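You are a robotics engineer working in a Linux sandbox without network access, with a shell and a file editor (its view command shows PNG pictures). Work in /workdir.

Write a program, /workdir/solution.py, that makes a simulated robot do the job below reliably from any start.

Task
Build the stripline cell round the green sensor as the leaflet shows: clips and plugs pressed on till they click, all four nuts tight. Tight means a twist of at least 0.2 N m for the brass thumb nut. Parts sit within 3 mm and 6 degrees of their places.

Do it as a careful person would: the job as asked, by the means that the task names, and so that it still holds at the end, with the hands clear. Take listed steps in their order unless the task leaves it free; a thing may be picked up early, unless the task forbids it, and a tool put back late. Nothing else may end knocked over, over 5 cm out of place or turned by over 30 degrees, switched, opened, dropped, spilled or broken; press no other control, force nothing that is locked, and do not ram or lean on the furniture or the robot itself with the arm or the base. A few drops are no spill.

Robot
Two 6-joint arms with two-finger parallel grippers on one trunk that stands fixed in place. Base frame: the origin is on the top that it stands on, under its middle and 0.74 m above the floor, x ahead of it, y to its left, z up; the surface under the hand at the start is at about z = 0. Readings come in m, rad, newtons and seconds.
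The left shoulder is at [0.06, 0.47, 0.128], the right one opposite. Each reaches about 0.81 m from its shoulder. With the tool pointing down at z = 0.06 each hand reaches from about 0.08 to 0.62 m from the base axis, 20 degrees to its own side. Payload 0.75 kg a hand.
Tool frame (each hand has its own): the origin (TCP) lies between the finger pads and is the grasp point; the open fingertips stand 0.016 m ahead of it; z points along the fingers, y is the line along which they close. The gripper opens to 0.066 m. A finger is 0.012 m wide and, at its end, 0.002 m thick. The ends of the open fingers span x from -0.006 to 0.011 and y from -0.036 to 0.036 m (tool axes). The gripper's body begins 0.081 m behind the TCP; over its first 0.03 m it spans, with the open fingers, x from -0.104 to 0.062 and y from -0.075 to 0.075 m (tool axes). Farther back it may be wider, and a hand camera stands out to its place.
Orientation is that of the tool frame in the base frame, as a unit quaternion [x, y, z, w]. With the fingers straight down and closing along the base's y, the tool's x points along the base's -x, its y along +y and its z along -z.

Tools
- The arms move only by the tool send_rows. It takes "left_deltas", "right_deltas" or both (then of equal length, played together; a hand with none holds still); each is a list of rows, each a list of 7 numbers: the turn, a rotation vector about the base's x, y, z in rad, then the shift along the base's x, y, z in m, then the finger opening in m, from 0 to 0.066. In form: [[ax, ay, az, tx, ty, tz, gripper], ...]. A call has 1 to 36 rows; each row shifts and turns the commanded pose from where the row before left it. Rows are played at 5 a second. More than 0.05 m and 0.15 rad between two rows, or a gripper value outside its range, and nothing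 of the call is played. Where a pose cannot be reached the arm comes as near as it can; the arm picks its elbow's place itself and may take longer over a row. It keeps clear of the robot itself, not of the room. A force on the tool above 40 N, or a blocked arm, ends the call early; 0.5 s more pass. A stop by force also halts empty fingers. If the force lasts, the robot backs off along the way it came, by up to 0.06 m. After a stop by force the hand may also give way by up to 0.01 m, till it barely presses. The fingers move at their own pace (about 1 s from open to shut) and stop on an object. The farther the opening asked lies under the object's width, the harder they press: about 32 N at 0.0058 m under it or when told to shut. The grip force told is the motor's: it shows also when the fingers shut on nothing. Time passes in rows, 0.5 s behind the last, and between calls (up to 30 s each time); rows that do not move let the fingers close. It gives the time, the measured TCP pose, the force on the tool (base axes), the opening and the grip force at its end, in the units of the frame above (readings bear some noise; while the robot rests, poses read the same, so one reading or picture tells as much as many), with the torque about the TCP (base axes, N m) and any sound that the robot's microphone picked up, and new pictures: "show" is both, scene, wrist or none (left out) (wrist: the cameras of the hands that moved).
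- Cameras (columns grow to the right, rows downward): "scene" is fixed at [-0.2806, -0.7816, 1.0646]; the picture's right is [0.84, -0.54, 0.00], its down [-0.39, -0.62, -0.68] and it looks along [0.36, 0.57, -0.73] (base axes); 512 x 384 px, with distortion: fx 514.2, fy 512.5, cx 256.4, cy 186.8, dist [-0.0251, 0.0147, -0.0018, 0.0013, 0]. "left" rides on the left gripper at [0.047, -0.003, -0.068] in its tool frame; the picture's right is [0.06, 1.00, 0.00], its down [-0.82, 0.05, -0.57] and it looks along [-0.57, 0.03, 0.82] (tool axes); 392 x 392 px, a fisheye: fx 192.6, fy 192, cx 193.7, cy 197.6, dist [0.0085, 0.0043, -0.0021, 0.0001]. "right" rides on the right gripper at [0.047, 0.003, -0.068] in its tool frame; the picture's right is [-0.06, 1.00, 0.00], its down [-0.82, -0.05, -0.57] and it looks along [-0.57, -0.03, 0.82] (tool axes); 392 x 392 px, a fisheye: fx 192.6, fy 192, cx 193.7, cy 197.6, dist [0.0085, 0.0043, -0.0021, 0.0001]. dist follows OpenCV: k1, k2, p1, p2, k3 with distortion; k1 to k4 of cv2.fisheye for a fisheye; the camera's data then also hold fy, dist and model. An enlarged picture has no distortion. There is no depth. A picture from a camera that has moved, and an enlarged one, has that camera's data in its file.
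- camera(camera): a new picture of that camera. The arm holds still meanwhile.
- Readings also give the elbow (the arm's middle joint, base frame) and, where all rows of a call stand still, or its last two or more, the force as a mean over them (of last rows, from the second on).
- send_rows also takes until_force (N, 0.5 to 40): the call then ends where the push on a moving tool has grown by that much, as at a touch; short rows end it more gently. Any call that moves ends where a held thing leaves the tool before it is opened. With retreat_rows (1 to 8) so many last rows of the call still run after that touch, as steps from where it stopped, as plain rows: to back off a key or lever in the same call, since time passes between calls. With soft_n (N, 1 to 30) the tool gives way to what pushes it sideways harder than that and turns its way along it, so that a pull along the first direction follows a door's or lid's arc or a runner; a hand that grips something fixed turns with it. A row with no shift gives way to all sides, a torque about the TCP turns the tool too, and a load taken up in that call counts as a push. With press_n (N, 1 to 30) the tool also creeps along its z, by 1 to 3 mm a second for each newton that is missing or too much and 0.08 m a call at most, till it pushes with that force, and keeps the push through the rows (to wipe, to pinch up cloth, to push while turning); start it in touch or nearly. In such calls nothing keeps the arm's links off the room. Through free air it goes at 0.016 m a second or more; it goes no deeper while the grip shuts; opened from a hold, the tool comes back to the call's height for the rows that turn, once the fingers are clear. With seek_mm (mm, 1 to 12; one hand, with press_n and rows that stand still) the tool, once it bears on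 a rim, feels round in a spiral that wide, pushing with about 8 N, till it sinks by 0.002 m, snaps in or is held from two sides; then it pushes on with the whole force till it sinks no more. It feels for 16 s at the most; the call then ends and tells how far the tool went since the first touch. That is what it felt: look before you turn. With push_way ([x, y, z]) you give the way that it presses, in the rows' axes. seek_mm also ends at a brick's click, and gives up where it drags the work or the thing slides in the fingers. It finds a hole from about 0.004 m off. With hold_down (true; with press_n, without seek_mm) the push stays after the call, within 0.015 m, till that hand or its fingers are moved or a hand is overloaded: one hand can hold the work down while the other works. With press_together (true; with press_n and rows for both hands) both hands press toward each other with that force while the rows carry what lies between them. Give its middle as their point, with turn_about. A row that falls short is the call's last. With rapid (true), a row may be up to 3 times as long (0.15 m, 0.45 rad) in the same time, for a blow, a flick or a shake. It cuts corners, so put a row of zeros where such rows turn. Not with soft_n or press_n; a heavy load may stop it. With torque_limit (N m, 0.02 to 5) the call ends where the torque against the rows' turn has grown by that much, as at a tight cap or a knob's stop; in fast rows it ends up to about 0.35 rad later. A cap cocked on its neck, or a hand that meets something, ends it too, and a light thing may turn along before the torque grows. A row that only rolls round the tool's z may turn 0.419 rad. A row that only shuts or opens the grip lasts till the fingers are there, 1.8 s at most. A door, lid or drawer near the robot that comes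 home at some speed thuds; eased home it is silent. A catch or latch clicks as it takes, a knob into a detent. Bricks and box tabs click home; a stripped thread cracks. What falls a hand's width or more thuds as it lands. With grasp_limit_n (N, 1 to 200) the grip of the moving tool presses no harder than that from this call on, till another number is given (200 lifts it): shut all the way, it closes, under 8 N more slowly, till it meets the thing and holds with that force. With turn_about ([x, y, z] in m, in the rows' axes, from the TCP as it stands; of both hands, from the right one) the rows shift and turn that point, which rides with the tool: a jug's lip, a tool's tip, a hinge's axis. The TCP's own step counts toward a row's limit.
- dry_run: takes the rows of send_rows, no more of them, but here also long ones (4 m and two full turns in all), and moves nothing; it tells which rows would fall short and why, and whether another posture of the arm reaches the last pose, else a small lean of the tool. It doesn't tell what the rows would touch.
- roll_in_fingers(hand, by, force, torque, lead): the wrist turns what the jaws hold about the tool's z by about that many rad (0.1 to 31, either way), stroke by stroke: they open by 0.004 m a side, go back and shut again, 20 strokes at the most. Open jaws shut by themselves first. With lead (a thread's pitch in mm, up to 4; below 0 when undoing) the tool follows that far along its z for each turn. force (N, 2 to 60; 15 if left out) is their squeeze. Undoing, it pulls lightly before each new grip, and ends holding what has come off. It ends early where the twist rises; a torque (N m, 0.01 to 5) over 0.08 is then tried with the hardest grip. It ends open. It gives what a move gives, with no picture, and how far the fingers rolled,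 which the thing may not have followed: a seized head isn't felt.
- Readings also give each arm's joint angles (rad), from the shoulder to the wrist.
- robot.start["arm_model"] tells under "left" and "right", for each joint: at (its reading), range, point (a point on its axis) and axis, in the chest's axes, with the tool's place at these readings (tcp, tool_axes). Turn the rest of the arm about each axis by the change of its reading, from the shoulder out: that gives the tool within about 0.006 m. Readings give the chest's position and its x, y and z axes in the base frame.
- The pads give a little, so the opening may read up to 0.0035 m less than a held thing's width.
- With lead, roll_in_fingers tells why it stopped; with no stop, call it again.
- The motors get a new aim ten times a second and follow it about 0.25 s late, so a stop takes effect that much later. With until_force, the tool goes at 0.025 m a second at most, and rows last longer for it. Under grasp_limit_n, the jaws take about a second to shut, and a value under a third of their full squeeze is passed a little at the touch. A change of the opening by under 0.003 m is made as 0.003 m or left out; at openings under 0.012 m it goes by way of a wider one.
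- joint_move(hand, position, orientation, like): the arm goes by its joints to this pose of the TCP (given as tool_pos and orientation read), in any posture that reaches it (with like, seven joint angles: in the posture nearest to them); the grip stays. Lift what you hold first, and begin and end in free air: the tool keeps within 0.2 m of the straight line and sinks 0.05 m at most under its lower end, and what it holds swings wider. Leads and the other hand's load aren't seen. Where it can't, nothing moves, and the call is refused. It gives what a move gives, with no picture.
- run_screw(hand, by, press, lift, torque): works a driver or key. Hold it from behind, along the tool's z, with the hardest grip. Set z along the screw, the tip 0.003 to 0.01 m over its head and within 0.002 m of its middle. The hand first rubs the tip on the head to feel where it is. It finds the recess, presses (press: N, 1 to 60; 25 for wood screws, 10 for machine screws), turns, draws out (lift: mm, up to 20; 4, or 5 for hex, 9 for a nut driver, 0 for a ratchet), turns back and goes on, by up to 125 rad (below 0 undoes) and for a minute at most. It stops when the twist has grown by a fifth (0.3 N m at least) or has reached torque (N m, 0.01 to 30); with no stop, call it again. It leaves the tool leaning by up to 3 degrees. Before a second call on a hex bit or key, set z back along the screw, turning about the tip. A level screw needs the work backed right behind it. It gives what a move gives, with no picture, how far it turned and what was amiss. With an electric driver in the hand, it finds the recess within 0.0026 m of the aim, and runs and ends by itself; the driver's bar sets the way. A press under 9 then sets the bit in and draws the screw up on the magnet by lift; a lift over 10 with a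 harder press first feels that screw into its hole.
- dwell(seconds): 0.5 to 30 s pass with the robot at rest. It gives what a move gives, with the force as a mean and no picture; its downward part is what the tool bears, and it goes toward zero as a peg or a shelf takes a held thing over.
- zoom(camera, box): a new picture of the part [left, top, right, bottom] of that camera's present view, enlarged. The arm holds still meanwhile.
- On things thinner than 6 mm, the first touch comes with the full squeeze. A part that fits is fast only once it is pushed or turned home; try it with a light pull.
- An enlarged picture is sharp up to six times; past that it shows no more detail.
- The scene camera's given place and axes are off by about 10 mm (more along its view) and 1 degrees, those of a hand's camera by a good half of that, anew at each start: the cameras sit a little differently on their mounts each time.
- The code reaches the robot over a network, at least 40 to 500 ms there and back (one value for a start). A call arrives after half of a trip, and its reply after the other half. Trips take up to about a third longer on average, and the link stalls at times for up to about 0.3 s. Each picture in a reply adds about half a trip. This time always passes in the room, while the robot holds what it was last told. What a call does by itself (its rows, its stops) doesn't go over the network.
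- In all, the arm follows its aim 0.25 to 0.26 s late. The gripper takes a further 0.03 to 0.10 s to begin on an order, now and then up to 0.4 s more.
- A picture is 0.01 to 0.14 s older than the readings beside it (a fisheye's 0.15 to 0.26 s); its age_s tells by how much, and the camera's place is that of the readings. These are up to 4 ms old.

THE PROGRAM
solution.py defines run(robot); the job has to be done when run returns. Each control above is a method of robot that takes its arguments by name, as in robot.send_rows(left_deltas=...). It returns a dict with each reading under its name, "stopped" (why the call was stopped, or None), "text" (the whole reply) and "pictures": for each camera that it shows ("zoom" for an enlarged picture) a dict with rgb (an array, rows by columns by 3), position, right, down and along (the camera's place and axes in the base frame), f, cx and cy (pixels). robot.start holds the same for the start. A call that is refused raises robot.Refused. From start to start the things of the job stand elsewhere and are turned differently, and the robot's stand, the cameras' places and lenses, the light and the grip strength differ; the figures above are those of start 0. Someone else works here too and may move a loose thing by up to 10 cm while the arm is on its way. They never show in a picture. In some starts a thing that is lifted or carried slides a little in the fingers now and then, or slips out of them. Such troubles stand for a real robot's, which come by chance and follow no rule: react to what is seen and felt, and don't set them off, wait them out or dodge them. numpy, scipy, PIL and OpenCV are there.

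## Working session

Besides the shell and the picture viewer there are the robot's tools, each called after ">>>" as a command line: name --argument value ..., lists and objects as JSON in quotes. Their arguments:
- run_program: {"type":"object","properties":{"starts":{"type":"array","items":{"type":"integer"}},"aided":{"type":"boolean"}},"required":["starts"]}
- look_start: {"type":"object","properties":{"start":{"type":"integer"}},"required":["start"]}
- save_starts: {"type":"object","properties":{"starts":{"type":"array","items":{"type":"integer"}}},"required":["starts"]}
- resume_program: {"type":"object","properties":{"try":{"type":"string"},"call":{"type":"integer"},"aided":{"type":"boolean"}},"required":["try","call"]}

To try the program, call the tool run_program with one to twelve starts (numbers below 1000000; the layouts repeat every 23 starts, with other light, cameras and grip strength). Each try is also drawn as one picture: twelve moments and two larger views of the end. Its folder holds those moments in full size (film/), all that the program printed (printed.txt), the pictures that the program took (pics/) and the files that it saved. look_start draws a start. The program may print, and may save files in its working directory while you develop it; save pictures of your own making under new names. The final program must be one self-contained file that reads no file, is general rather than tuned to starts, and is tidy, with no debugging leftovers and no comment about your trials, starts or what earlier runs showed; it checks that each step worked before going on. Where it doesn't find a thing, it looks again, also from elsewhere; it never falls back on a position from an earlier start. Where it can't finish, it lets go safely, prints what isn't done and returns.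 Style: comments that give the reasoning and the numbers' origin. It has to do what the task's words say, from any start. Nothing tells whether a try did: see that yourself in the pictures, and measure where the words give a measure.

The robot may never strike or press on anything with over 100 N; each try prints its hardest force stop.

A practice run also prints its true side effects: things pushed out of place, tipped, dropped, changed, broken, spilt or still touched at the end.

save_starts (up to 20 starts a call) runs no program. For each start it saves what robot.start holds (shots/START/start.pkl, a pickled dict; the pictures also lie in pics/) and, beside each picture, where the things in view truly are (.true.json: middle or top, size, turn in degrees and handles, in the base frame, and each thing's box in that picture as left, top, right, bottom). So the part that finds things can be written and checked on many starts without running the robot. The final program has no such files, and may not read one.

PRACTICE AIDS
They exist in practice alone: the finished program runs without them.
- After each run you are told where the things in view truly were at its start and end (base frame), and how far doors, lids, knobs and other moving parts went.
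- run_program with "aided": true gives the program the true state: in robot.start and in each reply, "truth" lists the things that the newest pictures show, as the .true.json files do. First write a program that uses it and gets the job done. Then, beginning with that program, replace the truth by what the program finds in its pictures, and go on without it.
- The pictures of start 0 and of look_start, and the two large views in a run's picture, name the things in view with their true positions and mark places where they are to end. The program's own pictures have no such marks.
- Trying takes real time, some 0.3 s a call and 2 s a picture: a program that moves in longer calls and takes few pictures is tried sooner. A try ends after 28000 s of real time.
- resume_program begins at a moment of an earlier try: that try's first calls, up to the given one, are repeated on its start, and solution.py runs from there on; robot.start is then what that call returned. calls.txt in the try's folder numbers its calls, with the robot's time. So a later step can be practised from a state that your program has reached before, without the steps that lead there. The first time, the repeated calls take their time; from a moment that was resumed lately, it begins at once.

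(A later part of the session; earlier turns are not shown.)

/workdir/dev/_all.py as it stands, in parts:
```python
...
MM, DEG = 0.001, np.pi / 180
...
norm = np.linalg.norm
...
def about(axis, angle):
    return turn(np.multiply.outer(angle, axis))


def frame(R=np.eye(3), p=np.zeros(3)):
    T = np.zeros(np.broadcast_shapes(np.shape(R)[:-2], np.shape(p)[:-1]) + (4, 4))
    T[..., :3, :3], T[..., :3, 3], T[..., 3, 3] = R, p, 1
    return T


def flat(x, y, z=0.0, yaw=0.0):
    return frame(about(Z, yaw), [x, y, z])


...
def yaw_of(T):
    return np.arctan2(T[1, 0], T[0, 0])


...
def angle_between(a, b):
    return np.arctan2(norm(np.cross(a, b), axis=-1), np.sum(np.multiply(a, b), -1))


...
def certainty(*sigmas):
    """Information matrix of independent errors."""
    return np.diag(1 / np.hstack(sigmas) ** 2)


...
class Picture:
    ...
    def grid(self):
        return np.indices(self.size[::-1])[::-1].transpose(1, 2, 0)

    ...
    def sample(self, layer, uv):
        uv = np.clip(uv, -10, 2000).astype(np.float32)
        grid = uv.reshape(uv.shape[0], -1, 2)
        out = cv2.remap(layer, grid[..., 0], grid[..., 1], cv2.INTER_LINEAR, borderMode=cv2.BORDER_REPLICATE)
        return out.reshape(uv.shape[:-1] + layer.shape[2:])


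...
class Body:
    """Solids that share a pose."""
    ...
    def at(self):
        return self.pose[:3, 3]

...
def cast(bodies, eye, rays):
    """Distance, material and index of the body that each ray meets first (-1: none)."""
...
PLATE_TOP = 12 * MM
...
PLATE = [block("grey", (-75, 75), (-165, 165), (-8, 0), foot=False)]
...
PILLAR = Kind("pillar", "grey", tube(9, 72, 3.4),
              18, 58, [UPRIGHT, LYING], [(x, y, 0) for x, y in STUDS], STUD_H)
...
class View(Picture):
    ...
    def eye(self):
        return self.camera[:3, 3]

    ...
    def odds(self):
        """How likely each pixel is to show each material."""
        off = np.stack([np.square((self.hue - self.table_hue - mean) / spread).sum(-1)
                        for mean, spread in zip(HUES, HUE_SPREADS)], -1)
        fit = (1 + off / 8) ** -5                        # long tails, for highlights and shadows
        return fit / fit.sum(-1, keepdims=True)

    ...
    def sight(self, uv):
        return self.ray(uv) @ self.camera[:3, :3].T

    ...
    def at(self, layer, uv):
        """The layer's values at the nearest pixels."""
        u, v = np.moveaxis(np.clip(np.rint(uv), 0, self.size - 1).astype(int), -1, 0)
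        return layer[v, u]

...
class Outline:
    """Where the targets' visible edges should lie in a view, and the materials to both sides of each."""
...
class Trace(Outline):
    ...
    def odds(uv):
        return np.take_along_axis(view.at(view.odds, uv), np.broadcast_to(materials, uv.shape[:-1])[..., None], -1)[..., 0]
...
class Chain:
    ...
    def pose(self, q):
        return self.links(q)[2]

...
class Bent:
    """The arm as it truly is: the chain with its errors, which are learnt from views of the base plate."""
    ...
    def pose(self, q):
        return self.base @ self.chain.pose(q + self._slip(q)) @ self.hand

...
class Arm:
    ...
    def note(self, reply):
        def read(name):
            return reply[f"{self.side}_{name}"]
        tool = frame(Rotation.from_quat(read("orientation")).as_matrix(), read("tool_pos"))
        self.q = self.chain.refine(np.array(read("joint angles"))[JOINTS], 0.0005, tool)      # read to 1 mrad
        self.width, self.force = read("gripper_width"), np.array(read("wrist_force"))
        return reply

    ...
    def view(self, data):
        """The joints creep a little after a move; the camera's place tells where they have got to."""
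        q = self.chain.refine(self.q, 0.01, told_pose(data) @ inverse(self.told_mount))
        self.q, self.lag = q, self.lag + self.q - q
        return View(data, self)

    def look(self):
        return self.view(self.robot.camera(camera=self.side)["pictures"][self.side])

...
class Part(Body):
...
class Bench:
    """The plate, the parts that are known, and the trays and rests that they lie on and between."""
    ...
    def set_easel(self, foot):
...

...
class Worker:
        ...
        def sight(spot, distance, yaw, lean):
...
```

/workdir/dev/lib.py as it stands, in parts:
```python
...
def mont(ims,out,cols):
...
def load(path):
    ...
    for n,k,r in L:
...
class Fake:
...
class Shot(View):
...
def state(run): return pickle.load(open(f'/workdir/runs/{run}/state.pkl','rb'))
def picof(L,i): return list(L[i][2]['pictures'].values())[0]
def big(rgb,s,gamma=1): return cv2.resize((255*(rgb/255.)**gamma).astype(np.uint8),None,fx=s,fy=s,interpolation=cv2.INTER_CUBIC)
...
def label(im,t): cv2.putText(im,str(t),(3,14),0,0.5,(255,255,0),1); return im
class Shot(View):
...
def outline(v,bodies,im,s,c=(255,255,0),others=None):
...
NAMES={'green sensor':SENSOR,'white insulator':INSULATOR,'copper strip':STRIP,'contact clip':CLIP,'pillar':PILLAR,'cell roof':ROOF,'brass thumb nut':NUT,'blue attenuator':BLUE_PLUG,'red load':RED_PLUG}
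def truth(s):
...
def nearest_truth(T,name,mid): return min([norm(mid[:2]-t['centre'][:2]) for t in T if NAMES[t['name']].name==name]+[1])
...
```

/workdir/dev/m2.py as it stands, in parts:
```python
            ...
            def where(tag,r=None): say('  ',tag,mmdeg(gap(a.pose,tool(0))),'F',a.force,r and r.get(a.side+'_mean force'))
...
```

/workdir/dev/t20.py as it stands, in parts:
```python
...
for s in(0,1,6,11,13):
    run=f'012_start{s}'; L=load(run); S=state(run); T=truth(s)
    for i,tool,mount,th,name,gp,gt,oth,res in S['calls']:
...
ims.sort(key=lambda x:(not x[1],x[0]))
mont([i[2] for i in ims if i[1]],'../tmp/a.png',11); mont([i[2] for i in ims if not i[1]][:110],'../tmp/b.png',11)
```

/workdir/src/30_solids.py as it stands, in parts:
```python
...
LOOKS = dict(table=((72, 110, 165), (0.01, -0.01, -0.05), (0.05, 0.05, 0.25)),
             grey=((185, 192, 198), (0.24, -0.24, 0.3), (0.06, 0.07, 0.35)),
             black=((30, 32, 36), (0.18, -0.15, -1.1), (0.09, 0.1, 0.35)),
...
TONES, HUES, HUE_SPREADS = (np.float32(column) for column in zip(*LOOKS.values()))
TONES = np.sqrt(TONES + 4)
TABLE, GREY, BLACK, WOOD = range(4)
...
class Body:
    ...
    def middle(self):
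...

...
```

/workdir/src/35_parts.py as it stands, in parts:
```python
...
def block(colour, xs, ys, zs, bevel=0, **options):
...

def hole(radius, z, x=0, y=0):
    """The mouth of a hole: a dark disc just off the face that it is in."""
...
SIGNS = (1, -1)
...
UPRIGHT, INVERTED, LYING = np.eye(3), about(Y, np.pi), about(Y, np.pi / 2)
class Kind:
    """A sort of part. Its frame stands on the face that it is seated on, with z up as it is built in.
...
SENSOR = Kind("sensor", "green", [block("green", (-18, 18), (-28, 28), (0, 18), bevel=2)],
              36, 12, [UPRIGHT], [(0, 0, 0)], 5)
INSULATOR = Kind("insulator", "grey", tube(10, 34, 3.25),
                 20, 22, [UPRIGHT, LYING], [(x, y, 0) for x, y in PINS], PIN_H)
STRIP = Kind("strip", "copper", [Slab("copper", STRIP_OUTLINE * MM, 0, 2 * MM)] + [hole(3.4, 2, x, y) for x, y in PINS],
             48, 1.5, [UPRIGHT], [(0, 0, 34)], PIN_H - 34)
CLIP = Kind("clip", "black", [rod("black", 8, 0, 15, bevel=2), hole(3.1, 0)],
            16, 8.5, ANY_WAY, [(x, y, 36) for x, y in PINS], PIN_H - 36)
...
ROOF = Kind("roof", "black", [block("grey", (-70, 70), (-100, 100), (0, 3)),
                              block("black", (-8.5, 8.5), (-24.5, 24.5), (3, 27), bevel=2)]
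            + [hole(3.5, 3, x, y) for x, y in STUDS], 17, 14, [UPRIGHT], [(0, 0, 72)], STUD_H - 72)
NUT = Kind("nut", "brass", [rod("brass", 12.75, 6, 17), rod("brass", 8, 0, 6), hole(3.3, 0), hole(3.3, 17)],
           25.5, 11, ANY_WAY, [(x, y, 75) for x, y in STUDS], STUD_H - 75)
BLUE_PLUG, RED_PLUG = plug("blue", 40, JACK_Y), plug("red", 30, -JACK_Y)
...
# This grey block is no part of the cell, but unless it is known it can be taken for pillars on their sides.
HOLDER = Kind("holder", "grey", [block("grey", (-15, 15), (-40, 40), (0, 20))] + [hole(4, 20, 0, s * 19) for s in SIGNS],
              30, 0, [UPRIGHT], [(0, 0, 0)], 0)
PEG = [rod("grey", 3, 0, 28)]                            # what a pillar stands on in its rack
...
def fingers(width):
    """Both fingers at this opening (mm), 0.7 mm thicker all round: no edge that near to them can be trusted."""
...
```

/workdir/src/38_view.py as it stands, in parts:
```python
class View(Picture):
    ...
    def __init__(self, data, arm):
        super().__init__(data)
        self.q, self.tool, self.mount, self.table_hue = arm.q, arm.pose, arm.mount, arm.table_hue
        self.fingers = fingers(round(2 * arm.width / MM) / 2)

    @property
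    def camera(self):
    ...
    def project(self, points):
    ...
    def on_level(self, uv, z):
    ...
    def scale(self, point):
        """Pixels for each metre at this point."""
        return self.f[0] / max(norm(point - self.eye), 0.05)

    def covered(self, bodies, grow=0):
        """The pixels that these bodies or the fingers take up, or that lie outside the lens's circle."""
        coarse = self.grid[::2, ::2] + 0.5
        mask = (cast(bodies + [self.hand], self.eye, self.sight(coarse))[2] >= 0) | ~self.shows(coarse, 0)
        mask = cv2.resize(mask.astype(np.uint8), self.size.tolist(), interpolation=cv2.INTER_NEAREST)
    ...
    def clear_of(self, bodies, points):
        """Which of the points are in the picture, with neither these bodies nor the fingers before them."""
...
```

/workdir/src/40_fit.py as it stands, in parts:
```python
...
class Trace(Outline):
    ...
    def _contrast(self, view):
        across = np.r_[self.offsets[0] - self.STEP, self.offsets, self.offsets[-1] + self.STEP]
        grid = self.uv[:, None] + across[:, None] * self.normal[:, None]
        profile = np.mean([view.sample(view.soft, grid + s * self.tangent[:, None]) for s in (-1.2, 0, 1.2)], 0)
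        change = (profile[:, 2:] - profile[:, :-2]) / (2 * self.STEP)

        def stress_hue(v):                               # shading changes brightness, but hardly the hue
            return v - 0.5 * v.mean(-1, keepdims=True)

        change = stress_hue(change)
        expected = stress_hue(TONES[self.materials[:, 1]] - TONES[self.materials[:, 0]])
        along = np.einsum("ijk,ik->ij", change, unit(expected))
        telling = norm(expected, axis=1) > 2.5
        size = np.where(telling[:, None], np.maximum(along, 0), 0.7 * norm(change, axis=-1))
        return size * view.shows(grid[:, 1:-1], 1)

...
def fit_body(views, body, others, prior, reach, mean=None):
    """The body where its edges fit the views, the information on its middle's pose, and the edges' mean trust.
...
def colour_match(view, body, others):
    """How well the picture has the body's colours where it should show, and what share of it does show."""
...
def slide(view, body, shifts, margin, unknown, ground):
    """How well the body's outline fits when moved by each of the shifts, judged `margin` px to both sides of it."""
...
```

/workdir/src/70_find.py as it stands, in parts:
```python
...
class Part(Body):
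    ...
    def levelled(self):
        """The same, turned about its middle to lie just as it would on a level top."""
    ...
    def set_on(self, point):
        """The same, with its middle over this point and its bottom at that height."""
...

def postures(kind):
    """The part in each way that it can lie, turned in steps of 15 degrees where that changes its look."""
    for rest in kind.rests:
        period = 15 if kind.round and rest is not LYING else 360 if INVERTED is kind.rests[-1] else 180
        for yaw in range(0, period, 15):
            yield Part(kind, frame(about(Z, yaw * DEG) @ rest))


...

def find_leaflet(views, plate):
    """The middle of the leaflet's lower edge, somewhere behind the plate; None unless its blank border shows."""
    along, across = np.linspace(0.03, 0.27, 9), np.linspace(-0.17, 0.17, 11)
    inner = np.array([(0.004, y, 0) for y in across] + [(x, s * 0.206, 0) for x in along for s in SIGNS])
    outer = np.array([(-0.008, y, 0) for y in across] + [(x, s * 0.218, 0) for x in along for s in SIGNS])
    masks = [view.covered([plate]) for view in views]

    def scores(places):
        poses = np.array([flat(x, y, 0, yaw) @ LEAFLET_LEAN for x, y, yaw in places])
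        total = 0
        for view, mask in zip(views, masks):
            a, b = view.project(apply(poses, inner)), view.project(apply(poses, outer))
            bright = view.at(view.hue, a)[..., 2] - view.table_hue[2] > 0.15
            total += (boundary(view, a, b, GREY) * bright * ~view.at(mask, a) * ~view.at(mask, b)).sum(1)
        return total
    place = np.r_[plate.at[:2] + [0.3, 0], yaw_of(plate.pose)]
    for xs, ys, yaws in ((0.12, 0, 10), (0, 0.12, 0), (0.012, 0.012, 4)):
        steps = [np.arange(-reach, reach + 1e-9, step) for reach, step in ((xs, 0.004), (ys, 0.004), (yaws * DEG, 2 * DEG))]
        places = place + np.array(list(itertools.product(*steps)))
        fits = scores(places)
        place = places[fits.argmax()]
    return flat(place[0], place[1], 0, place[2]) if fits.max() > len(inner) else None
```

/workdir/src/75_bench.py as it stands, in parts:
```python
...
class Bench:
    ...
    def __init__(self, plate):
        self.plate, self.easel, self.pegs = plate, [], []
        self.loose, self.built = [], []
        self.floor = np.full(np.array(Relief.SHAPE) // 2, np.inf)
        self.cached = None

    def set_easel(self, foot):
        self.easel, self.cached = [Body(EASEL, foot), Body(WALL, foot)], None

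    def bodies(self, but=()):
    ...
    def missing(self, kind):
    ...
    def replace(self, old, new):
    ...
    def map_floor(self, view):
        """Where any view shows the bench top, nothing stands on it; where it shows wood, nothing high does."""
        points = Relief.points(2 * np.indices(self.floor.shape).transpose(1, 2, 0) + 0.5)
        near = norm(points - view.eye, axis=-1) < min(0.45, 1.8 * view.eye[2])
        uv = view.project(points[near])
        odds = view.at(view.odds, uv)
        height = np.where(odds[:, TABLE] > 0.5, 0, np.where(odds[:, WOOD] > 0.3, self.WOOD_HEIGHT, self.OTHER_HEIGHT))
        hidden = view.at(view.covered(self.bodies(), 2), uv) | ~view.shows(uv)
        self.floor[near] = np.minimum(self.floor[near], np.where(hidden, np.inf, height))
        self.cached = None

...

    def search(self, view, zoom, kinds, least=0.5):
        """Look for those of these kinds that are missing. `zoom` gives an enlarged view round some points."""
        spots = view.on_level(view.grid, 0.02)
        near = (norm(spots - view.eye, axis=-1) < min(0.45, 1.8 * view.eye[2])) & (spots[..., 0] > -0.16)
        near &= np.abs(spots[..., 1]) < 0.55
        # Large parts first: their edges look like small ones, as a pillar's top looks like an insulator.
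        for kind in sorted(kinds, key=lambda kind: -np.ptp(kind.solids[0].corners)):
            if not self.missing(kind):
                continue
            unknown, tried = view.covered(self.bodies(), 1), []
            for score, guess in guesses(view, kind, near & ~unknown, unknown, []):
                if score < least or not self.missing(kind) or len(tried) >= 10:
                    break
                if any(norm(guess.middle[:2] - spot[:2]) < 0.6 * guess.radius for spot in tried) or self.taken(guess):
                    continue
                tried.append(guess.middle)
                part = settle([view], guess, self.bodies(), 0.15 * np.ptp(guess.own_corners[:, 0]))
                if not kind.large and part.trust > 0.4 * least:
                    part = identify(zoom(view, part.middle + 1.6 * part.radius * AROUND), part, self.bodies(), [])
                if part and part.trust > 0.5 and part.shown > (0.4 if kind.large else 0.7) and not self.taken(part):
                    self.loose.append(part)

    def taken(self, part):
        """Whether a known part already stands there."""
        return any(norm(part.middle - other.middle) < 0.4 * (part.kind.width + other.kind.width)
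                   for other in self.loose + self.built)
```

View /workdir/tmp/a.png

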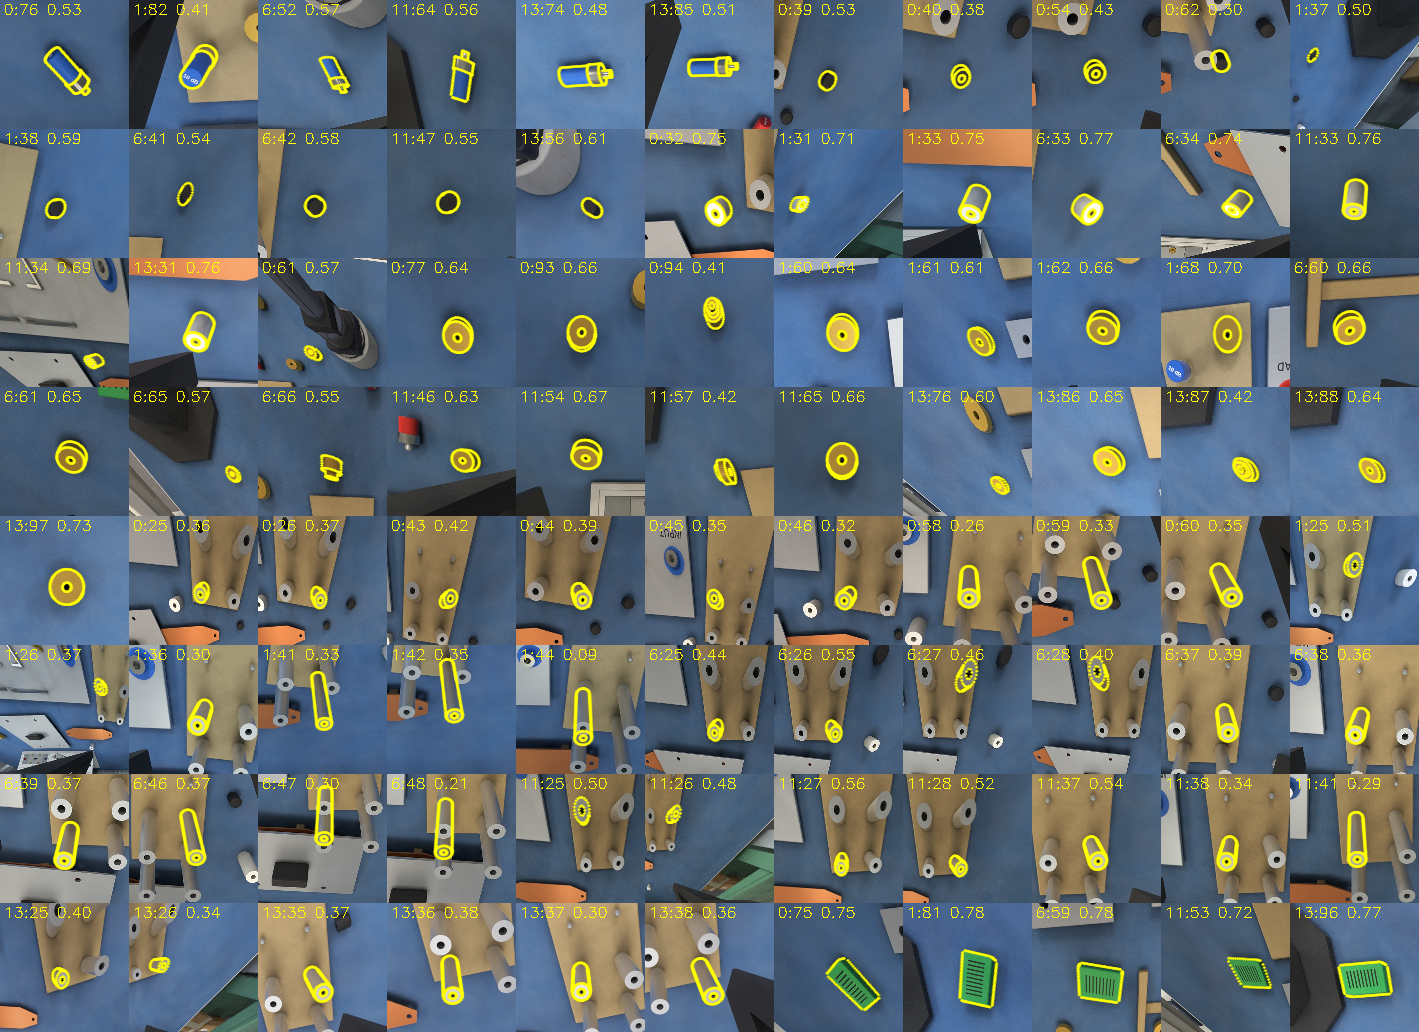

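View /workdir/tmp/b.png

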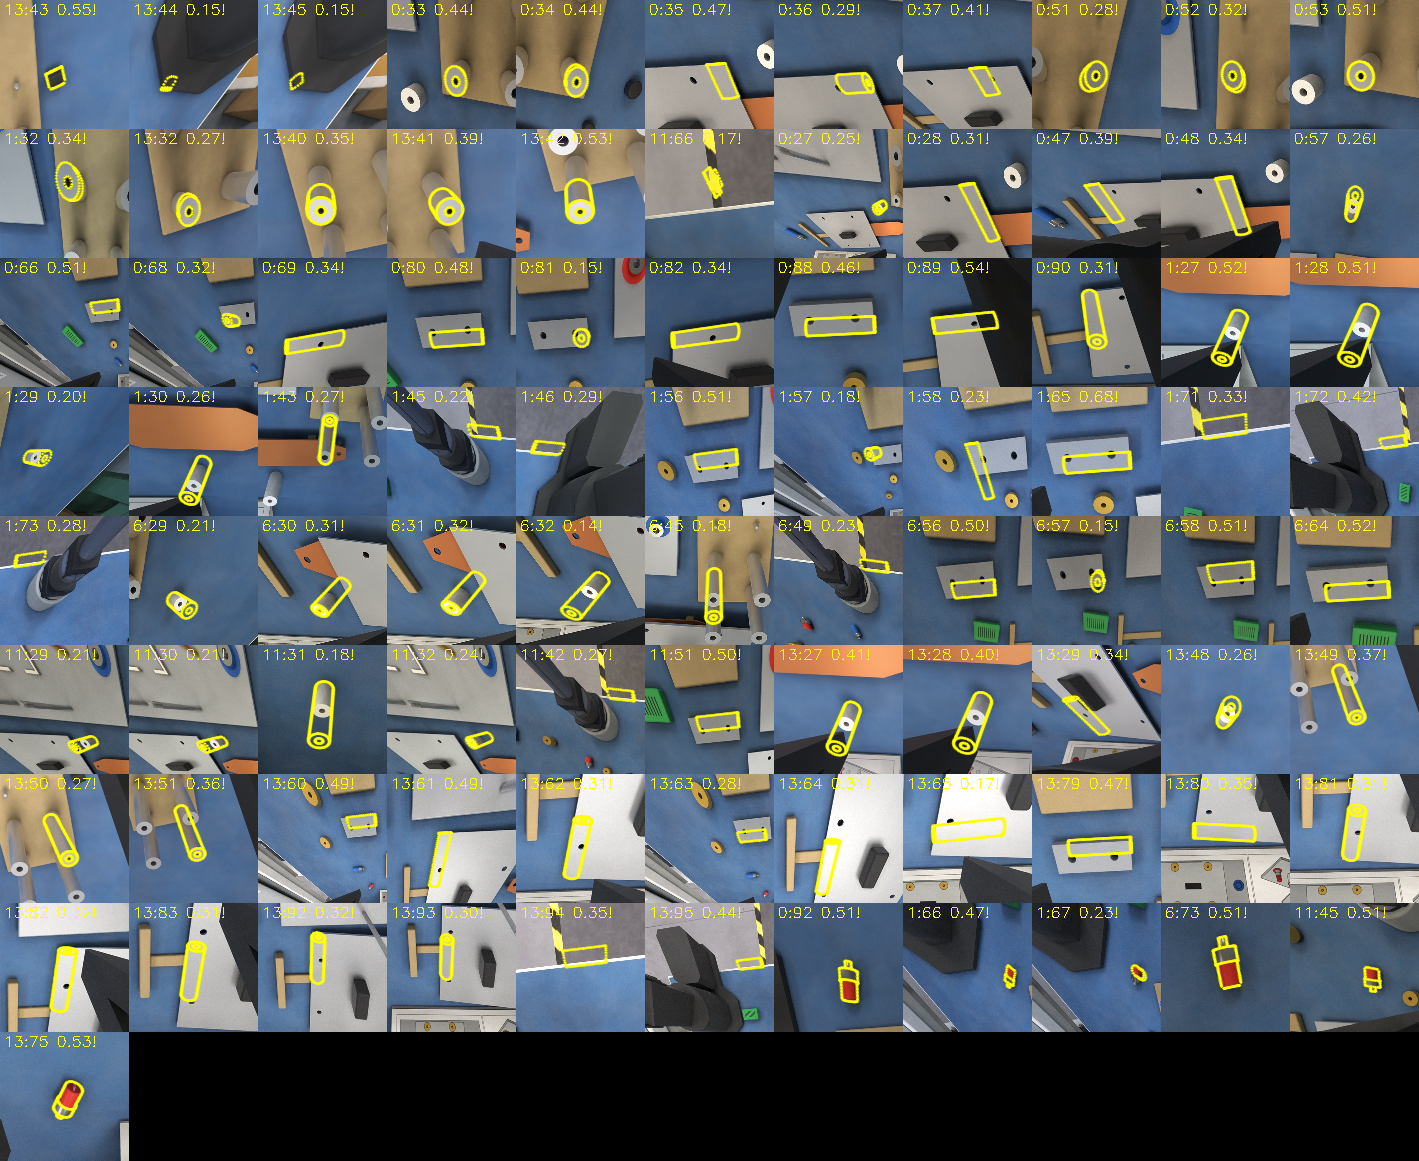

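```bash
cd /workdir/dev && cat >> lib.py <<'E'
def replay(run):
    """wide views of a survey run with the final arm models"""
    L=load(run); S=state(run); F=Fake(L[0][2]); arms={s:Arm(F,s) for s in('left','right')}; V=[]
    for s,a in arms.items(): a.bent=Bent(a.chain,S['errors'][s]); a.mount=S['mount'][s]
    for i,(n,k,r) in enumerate(L):
        if 'left_tool_pos' in r:
            for a in arms.values(): a.note(r)
        if n=='camera': v=arms[k['camera']].view(r['pictures'][k['camera']]); v.i=i; v.side=k['camera']; V.append(v)
    plate=Body(PLATE,S['plate']); plate.pose=flat(*plate.at[:2],PLATE_TOP,yaw_of(plate.pose))
    B=Bench(plate); B.set_easel(S['easel']); return V,B,list(arms.values()),L
E
cat > t21.py <<'E'
from lib import *
V,B,A,L=replay('012_start0'); print([(v.i,v.side[0],np.round(v.eye,2).tolist()) for v in V])
mont([label(outline(v,[B.plate],big(v.rgb,0.8),0.8),v.i) for v in V],'../tmp/a.png',4)
H=[]
for s in(0,1,6,11,13):
    run=f'012_start{s}'; L=load(run); S=state(run); T=truth(s); h=[]
    for i,tool,mount,th,name,gp,gt,oth,res in S['calls']:
        if name=='pillar' and res and res[1]>0.3:
            p=Part(PILLAR,res[0])
            if nearest_truth(T,name,p.middle)>0.012: continue
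            v=Shot(picof(L,i),tool,mount,0.066,th); r=v.sight(v.grid); d=cast([p],v.eye,r)[0]; z=v.eye[2]+np.where(np.isfinite(d),d,9)*r[...,2]
            m=cv2.erode(np.uint8(np.isfinite(d)&(z<p.at[2]+0.071)),np.ones((5,5)))>0; h.append(np.c_[v.hue[m]-th,v.odds[m][:,:4]])
    h=np.vstack(h); print(s,h.mean(0).round(2),h[:,:3].std(0).round(2))
E
python t21.py
```

```text
[(3, 'r', [0.21, -0.03, 0.28]), (5, 'r', [0.16, -0.13, 0.21]), (7, 'r', [0.22, -0.06, 0.23]), (9, 'r', [0.07, -0.1, 0.19]), (11, 'r', [0.2, -0.09, 0.22]), (14, 'l', [0.14, 0.01, 0.29]), (16, 'l', [0.16, 0.1, 0.2]), (18, 'l', [0.22, 0.02, 0.23]), (20, 'l', [0.07, 0.06, 0.19]), (22, 'l', [0.2, 0.06, 0.22]), (24, 'l', [0.26, 0.21, 0.28]), (42, 'l', [0.25, 0.22, 0.29]), (56, 'l', [0.14, 0.19, 0.29]), (65, 'r', [0.25, -0.21, 0.27]), (79, 'r', [0.25, -0.21, 0.29]), (87, 'r', [0.14, -0.18, 0.29])]
0 [ 0.35 -0.4   0.16  0.    0.41  0.02  0.4 ] [0.04 0.07 0.1 ]
1 [ 0.31 -0.32 -0.07  0.02  0.59  0.1   0.14] [0.07 0.11 0.12]
6 [ 0.33 -0.38  0.15  0.    0.58  0.03  0.24] [0.05 0.08 0.12]
11 [ 0.32 -0.37  0.32  0.    0.8   0.01  0.11] [0.02 0.04 0.12]
13 [ 0.32 -0.36  0.09  0.01  0.69  0.03  0.14] [0.04 0.08 0.07]
```

View /workdir/tmp/a.png

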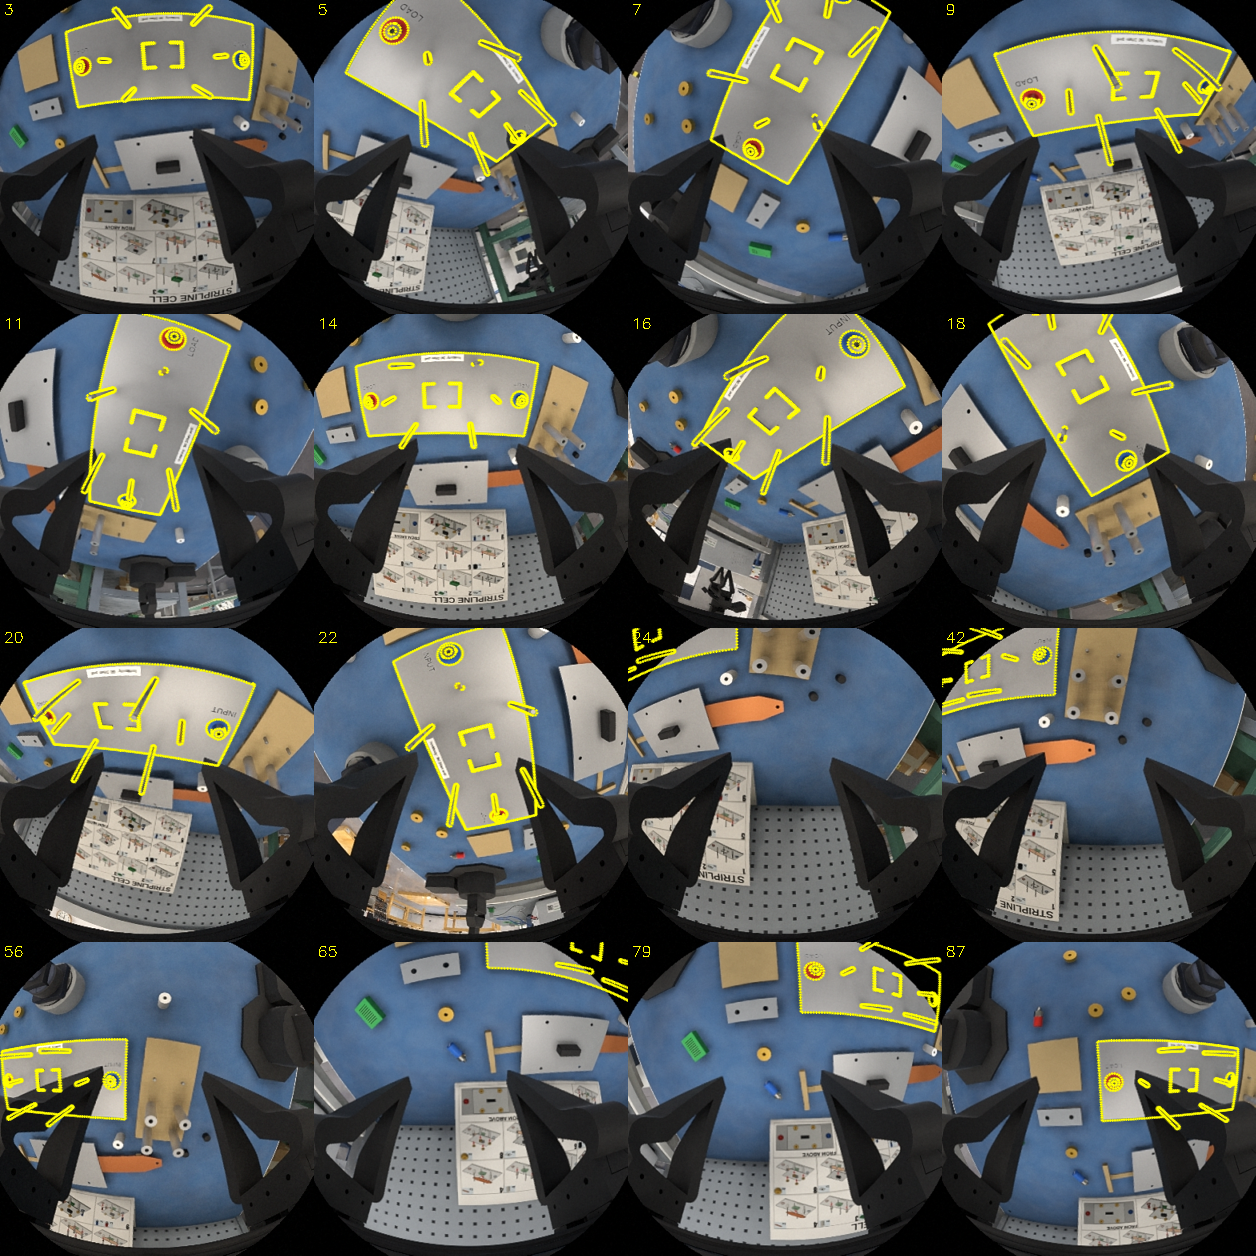

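```bash
cd /workdir && cat > dev/ed.py <<'E'
def sub(f,a,b):
    f='/workdir/'+f; s=open(f).read(); assert s.count(a)==1,(f,a,s.count(a)); open(f,'w').write(s.replace(a,b,1))
def cut(f,a,b,new):
    """replace from a up to (not including) b; b=None: to the end"""
    f='/workdir/'+f; s=open(f).read(); i=s.index(a); j=len(s) if b is None else s.index(b,i); open(f,'w').write(s[:i]+new+s[j:])
E
cd dev && python - <<'E'
from ed import *
sub('src/30_solids.py','grey=((185, 192, 198), (0.24, -0.24, 0.3), (0.06, 0.07, 0.35))','grey=((185, 192, 198), (0.26, -0.28, 0.3), (0.07, 0.09, 0.35))')
sub('src/40_fit.py','''        profile = np.mean([view.sample(view.soft, grid + s * self.tangent[:, None]) for s in (-1.2, 0, 1.2)], 0)
''','''        beyond = view.at(view.odds, grid[:, [0, -1]])    # where nothing known lies behind, it may be a tray
        sides = np.where((self.materials == TABLE) & (beyond[..., WOOD] > beyond[..., TABLE]), WOOD, self.materials)
        profile = np.mean([view.sample(view.soft, grid + s * self.tangent[:, None]) for s in (-1.2, 0, 1.2)], 0)
''')
sub('src/40_fit.py','TONES[self.materials[:, 1]] - TONES[self.materials[:, 0]]','TONES[sides[:, 1]] - TONES[sides[:, 0]]')
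sub('src/38_view.py','''        return self.f[0] / max(norm(point - self.eye), 0.05)
''','''        return self.f[0] / max(norm(point - self.eye), 0.05)

    def near(self, points):
        """Which points are close enough, and seen steeply enough, for a part there to be made out."""
        return norm(points - self.eye, axis=-1) < min(0.45, 1.8 * self.eye[2])
''')
cut('src/70_find.py','def postures','def find_leaflet','''def postures(kind, rests):
    """The part in each of these ways of lying, turned in steps of 15 degrees where that changes its look."""
    for rest in rests:
        period = 15 if kind.round and rest is not LYING else 360 if INVERTED is kind.rests[-1] else 180
        for yaw in range(0, period, 15):
            yield Part(kind, frame(about(Z, yaw * DEG) @ rest))


def guesses(view, kind, rests, where, unknown, supports):
    """Places in the mask `where` at which the picture has this kind's outline and colours: (score, part), best first."""
    window = max(3, int(0.5 * kind.width * view.f[0] / view.eye[2]))
    seeds = view.grid[where & (cv2.blur(view.odds[..., kind.colour] * ~unknown, (window, window)) > 0.4)]
    size = 12 * int(view.f[0] / 96)                      # within a tile of 7 degrees, a part looks much the same
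    tiles, found = seeds // size, []
    for tile in np.unique(tiles, axis=0):
        pixels = seeds[(tiles == tile).all(1)]
        centre = pixels.mean(0)
        ray = view.sight(centre)
        (depth,), (ground,), _ = cast(supports, view.eye, ray[None])
        level = view.eye[2] + depth * ray[2] if np.isfinite(depth) else 12 * MM if kind.large else 4 * MM
        for part in postures(kind, rests):
            height = level + part.middle[2] - part.bottom
            part = part.set_on(np.r_[view.on_level(centre, height)[:2], level])
            margin = max(1.5, 0.18 * np.ptp(part.own_corners[:, 0]) * view.scale(part.middle))
            tried = pixels[(pixels % max(1, int(min(margin, window) / 2)) == 0).all(1)]
            if len(tried):
                scores = slide(view, part, tried - centre, margin, unknown, ground)
                spot = view.on_level(tried[scores.argmax()], height)
                found.append((scores.max(), part.set_on(np.r_[spot[:2], level])))
    return sorted(found, key=lambda guess: -guess[0])


def witnesses(views, part, others):
    """Up to four views that show the part from near and from unlike sides."""
    chosen = []
    for view in sorted(views, key=lambda view: -view.scale(part.middle)):
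        fresh = all(angle_between(view.eye - part.middle, other.eye - part.middle) > 10 * DEG for other in chosen)
        if fresh and len(chosen) < 4 and view.near(part.middle) and view.clear_of(others, part.corners).mean() > 0.45:
            chosen.append(view)
    return chosen


def colours_agree(views, part, others):
    colour, shown = np.transpose([colour_match(view, part, others) for view in views])
    return colour @ shown / (shown.sum() + 0.05)


def settle(views, part, others, reach):
    """The resting part where it fits the views best; its `trust` tells how well edges and colours agree."""
    tilt = 1.5 * DEG if part.kind.round else 5 * DEG     # the large parts may lie half on something
    prior = certainty([max(reach, 3 * MM)] * 2, 4 * MM, tilt, tilt, 15 * DEG)
    part, _, trust = fit_body(views, part, others, prior, reach, part.levelled().pose)
    part.trust = trust * colours_agree(views, part, others)
    return part


def best_fit(views, leads, others):
    """Of the guesses at one spot, the way of lying that fits the views best."""
    fits = []
    for score, part in leads:
        fresh = all(part.pose[:3, 2] @ other.pose[:3, 2] < 0.8 for other in fits)
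        if fresh and score > 0.75 * leads[0][0] and len(fits) < 5:
            fits.append(settle(views, part, others, 0.15 * np.ptp(part.own_corners[:, 0])))
    return max(fits, key=lambda part: part.trust + 0.02 * (part.rest is UPRIGHT), default=None)


''')
sub('src/75_bench.py','near = norm(points - view.eye, axis=-1) < min(0.45, 1.8 * view.eye[2])','near = view.near(points)')
cut('src/75_bench.py','    def search','    def taken','''    def leads(self, views, kind, rests, supports):
        """Guesses at a part of this kind, each from one of the views that are nearest to its place."""
        found = []
        for view in views:
            spots = view.on_level(view.grid[::4, ::4] + 1.5, 0.02)
            far = [np.where(other.at(self.mask(other, supports), other.project(spots)), np.inf,
                            norm(spots - other.eye, axis=-1)) for other in views]
            near = view.near(spots) & (norm(spots - view.eye, axis=-1) < 1.15 * np.min(far, 0))
            near &= (spots[..., 0] > -0.16) & (np.abs(spots[..., 1]) < 0.55)       # the bench ends there
            unknown = self.mask(view, supports)
            found += guesses(view, kind, rests, np.kron(near, np.ones((4, 4), bool)) & ~unknown, unknown, supports)
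        return sorted(found, key=lambda lead: -lead[0])

    def mask(self, view, but=()):
        known = self.bodies(but)
        if view.masked[0] != known:
            view.masked = known, view.covered(known, 1)
        return view.masked[1]

    def search(self, views, kind, rests, supports=(), least=0.4):
        """Find what is missing of this kind: guessed from one view, and borne out by the others."""
        leads = [lead for lead in self.leads(views, kind, rests, supports) if lead[0] > 0.35]
        for _ in range(40):
            if not leads or not self.missing(kind):
                break
            guess, others = leads[0][1], self.bodies()
            here = [lead for lead in leads if norm(lead[1].middle[:2] - guess.middle[:2]) < 0.6 * guess.radius]
            leads = [lead for lead in leads if lead not in here]
            shown = witnesses(views, guess, others)
            if shown and not self.taken(guess) and colours_agree(shown, guess, others) > 0.35:
                part = best_fit(shown, here, others)
                self.tried.append((part, here[0][0], len(shown)))
                if part.trust > least and not self.taken(part):
                    self.loose.append(part)

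''')
sub('src/75_bench.py','        self.cached = None\n\n    def set_easel','        self.cached = None\n        self.tried = []\n\n    def set_easel')
sub('src/38_view.py','''        self.fingers = fingers(round(2 * arm.width / MM) / 2)
''','''        self.fingers = fingers(round(2 * arm.width / MM) / 2)
        self.masked = None, None
''')
sub('src/35_parts.py','''HOLDER = Kind("holder", "grey", [block("grey", (-15, 15), (-40, 40), (0, 20))] + [hole(4, 20, 0, s * 19) for s in SIGNS],
              30,''','''HOLDER = Kind("holder", "grey", [block("grey", (-17, 17), (-45, 45), (0, 20))] + [hole(4.5, 20, 0, s * 24) for s in SIGNS],
              34,''')
E
cat > t22.py <<'E'
from lib import *
import time
ims=[]
for run in sys.argv[1:]:
    s=int(run.split('start')[1]); V,B,A,L=replay(run); T=truth(s%23) if s%23<20 else []; out=[]
    for kind in (ROOF,STRIP,HOLDER,SENSOR,BLUE_PLUG,RED_PLUG,NUT,PILLAR,INSULATOR,CLIP):
        t=time.time(); B.tried=[]; B.search(V,kind,kind.rests[:1] if kind.colour==GREY else kind.rests)
        o=f'{kind.name[:4]}({time.time()-t:.0f}s'+(f' MISS{B.missing(kind)}' if B.missing(kind) else '')+')'
        for p,sc,n in B.tried:
            d=nearest_truth(T,kind.name,p.middle); ok=p in B.loose
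            if ok or p.trust>0.2: o+=f" {'' if ok else '-'}{p.trust*100:.0f}{'L' if p.rest is LYING else 'I' if p.rest is INVERTED else ''}/{p.bottom*1000:.0f}{'!' if 0.012<d<1 else ''}"
        out.append(o)
    print(s,' '.join(out))
    ims+=[outline(v,B.loose,big(v.rgb,1),1) for v in (V[-5],V[-4],V[-2],V[-1])]
mont(ims,'../tmp/a.png',4)
E
python t22.py 012_start{0,1,6,11,13}
```

```text
0 roof(5s) 76/8 stri(3s) 73/10 hold(5s) 58/-10 sens(3s) 68/2 blue(3s) 54L/-3 red (3s) 51L/2 nut(4s) 54/-1 54/-0 44/0 53/-1 pill(3s) 45/8 49/8 53/8 52/7 insu(3s) 75/0 71/0 clip(4s) 47/-0 42/0
1 roof(5s) 78/11 stri(3s) 76/10 hold(5s) 59/-8 sens(3s) 68/-2 blue(3s MISS1) -29/10 red (0s) 58L/0 nut(4s) 54/-0 46/-1 42/0 70/8 pill(3s) 53/7 50/7 54/8 53/7 insu(2s) 72/-0 73/-0 clip(4s) 50/1 53/1
6 roof(5s) 78/0 stri(3s MISS1) hold(3s) 61/-8 sens(2s) 79/-0 blue(2s) 43L/1 red (2s) 59L/1 nut(4s) 51/1 45/2 -39L/0 45L/5! 43L/-0 pill(3s) 52/8 59/8 59/8 62/8 insu(2s) 72/0 72/1 clip(5s) 59/0 54/3
11 roof(5s) 76/12 stri(3s) 74/8 hold(5s) 57/-8 sens(3s) 76/-4 blue(2s) 50L/3 red (2s MISS1) nut(2s) 47/-1 42/-1 43L/0 46L/3! pill(3s) 57/8 63/8 57/8 64/7 insu(3s) 74/1 67/-2 clip(3s MISS1) 43/-1
13 roof(6s) 79/3 stri(3s) 74/8 hold(5s) 60/-8 sens(2s) 69/3 blue(3s) 44L/-0 red (3s) 55L/-2 nut(4s) 50/0 46/-1 45/-0 46/2 pill(3s) 61/8 54/8 59/8 -35/2! 56/7 insu(2s) 70/1 73/0 clip(5s) 53/1 53L/-2
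```

```bash
cd /workdir/dev && python -c "
import cv2
a=cv2.imread('../tmp/a.png'); cv2.imwrite('../tmp/b.png',a[392:392*4])"
```

```text
(no output)
```

View /workdir/tmp/b.png

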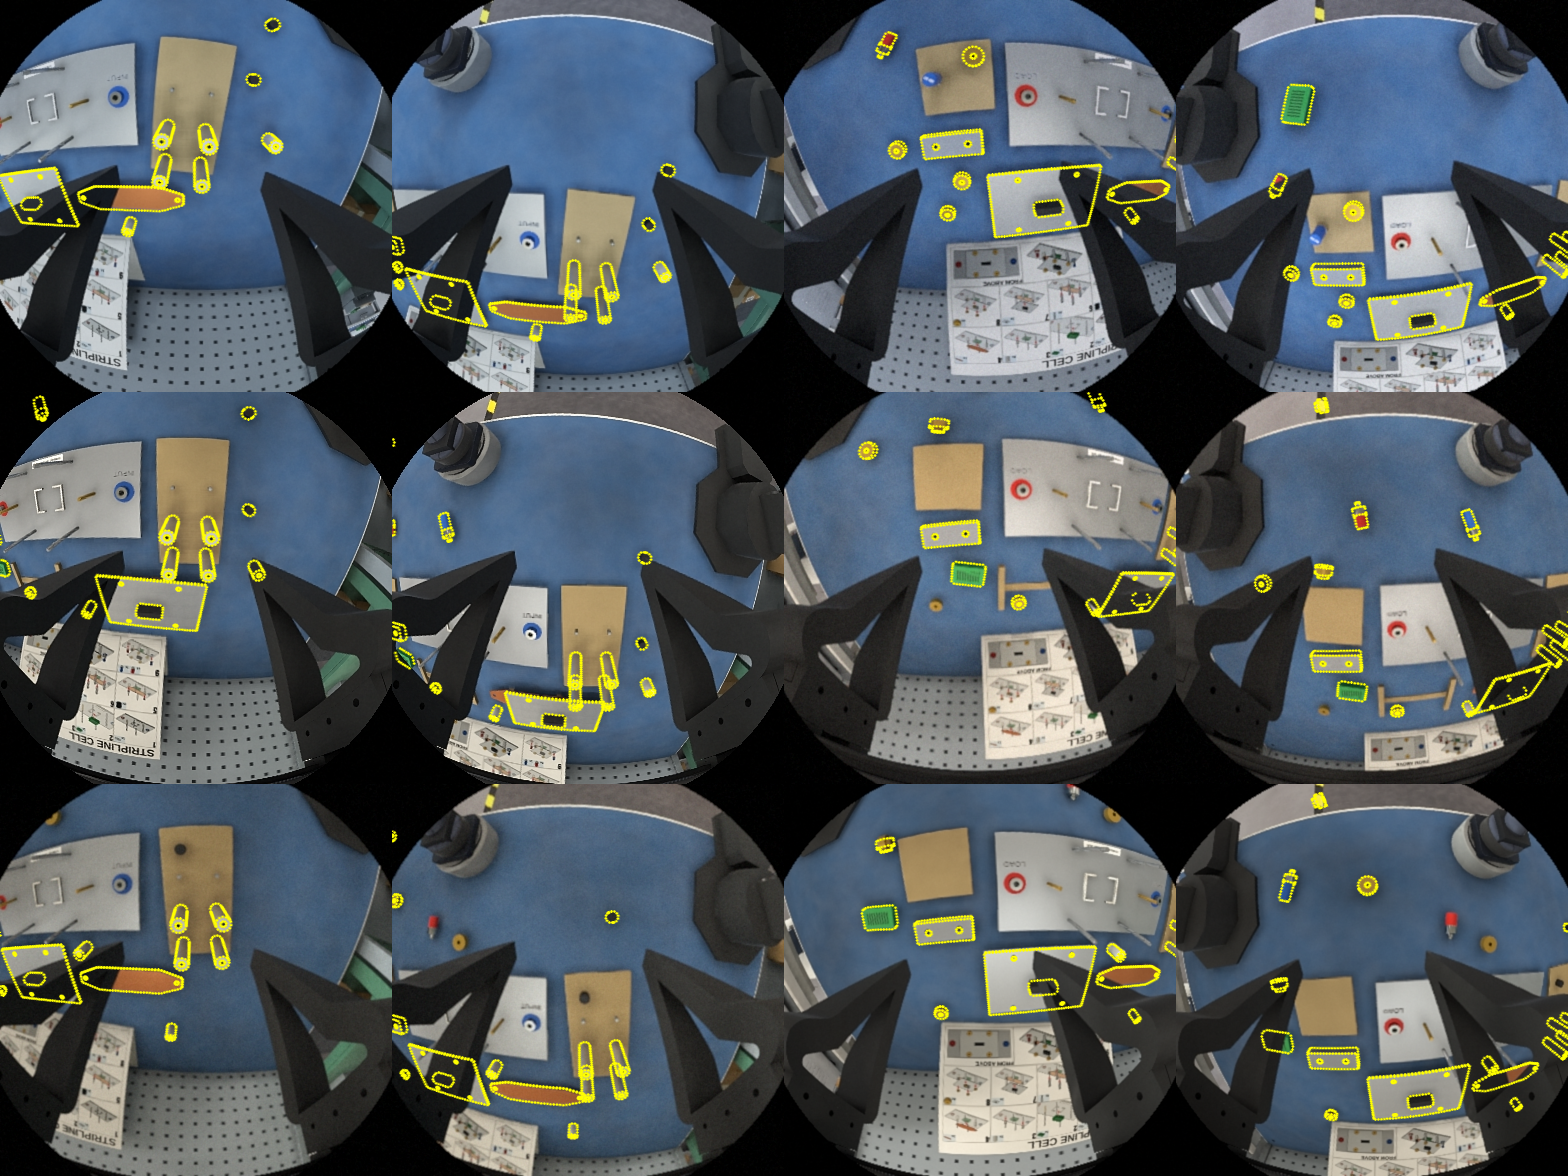

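```bash
cd /workdir/dev && cat > t23.py <<'E'
from lib import *
ims=[]
for run in sys.argv[1:]:
    s=int(run.split('start')[1]); V,B,A,L=replay(run); T=truth(s)
    for t in T:
        k=NAMES[t['name']]
        if k in (CLIP,BLUE_PLUG) or (k is NUT and t['foot_top_z'][0]<0) or (k is NUT and s==6):
            c=np.array(t['centre']); best=None
            for p in postures(k,k.rests if t['foot_top_z'][0]<0 else k.rests[:1]):
                if p.rest is INVERTED or round(yaw_of(p.pose@frame(LYING.T))/DEG)%30 and p.rest is LYING: continue
                p=p.set_on(np.r_[c[:2],max(0,t['foot_top_z'][0])]); w=witnesses(V,p,B.bodies())
                p=settle(w,p,B.bodies(),5*MM)
                if not best or p.trust>best.trust: best=p
            p=best; col=colours_agree(w,p,B.bodies()); v=w[0]; u=v.project(p.middle); 
            print(s,k.name,len(w),f'{p.trust/col:.2f} {col:.2f}',(v.at(v.hue,u+[[0,0],[2,2],[-2,-2]]).mean(0)-v.table_hue).round(2),v.table_hue.round(2))
            for v in w[:2]:
                u=v.project(p.middle); M=np.array([[4,0,70-4*u[0]],[0,4,70-4*u[1]]]); im=cv2.warpAffine(v.rgb,M,(140,140),flags=cv2.INTER_CUBIC)
                for e in Outline(v,[p],B.bodies()).uv: cv2.circle(im,tuple(np.int32(e*4+M[:,2])),1,(255,255,0),-1)
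                ims.append(label(im,s))
mont(ims,'../tmp/a.png',10)
E
python t23.py 012_start{0,1,6,11,13}
```

```text
0 clip 3 0.67 0.54 [ 0.28 -0.26 -0.51] [-0.24  0.23  4.6 ]
0 clip 4 0.68 0.54 [ 0.28 -0.26 -0.57] [-0.24  0.23  4.6 ]
0 blue plug 3 0.65 0.84 [-0.27  0.28  0.09] [-0.26  0.26  4.65]
1 clip 3 0.72 0.73 [ 0.28 -0.26 -0.68] [-0.34  0.32  4.78]
1 clip 3 0.71 0.72 [ 0.27 -0.26 -0.75] [-0.34  0.32  4.78]
1 blue plug 4 0.59 0.50 [-0.15  0.28 -0.37] [-0.31  0.33  4.74]
6 nut 4 0.78 0.66 [ 0.46 -0.96  0.31] [-0.22  0.22  4.64]
6 nut 1 0.69 0.64 [ 0.47 -0.99  0.34] [-0.22  0.22  4.64]
6 nut 3 0.72 0.58 [ 0.46 -0.98  0.4 ] [-0.22  0.22  4.64]
6 nut 4 0.72 0.60 [ 0.46 -0.98  0.37] [-0.22  0.22  4.64]
6 clip 2 0.69 0.79 [ 0.23 -0.22 -0.62] [-0.25  0.23  4.68]
6 clip 4 0.76 0.77 [ 0.24 -0.24 -0.67] [-0.25  0.23  4.68]
6 blue plug 4 0.58 0.75 [-0.02  0.11  0.11] [-0.22  0.22  4.64]
11 nut 2 0.59 0.72 [ 0.47 -1.02  0.02] [-0.22  0.2   4.63]
11 clip 4 0.74 0.27 [ 0.26 -0.26 -0.62] [-0.22  0.19  4.57]
11 clip 2 0.66 0.64 [ 0.21 -0.21 -0.57] [-0.22  0.19  4.57]
11 blue plug 1 0.63 0.82 [-0.27  0.3  -0.18] [-0.22  0.2   4.63]
13 clip 3 0.72 0.77 [ 0.25 -0.23 -0.64] [-0.25  0.27  4.81]
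13 clip 4 0.72 0.75 [ 0.23 -0.2  -0.8 ] [-0.25  0.27  4.81]
13 blue plug 4 0.59 0.76 [ 0.01  0.06 -0.06] [-0.26  0.26  4.95]
```

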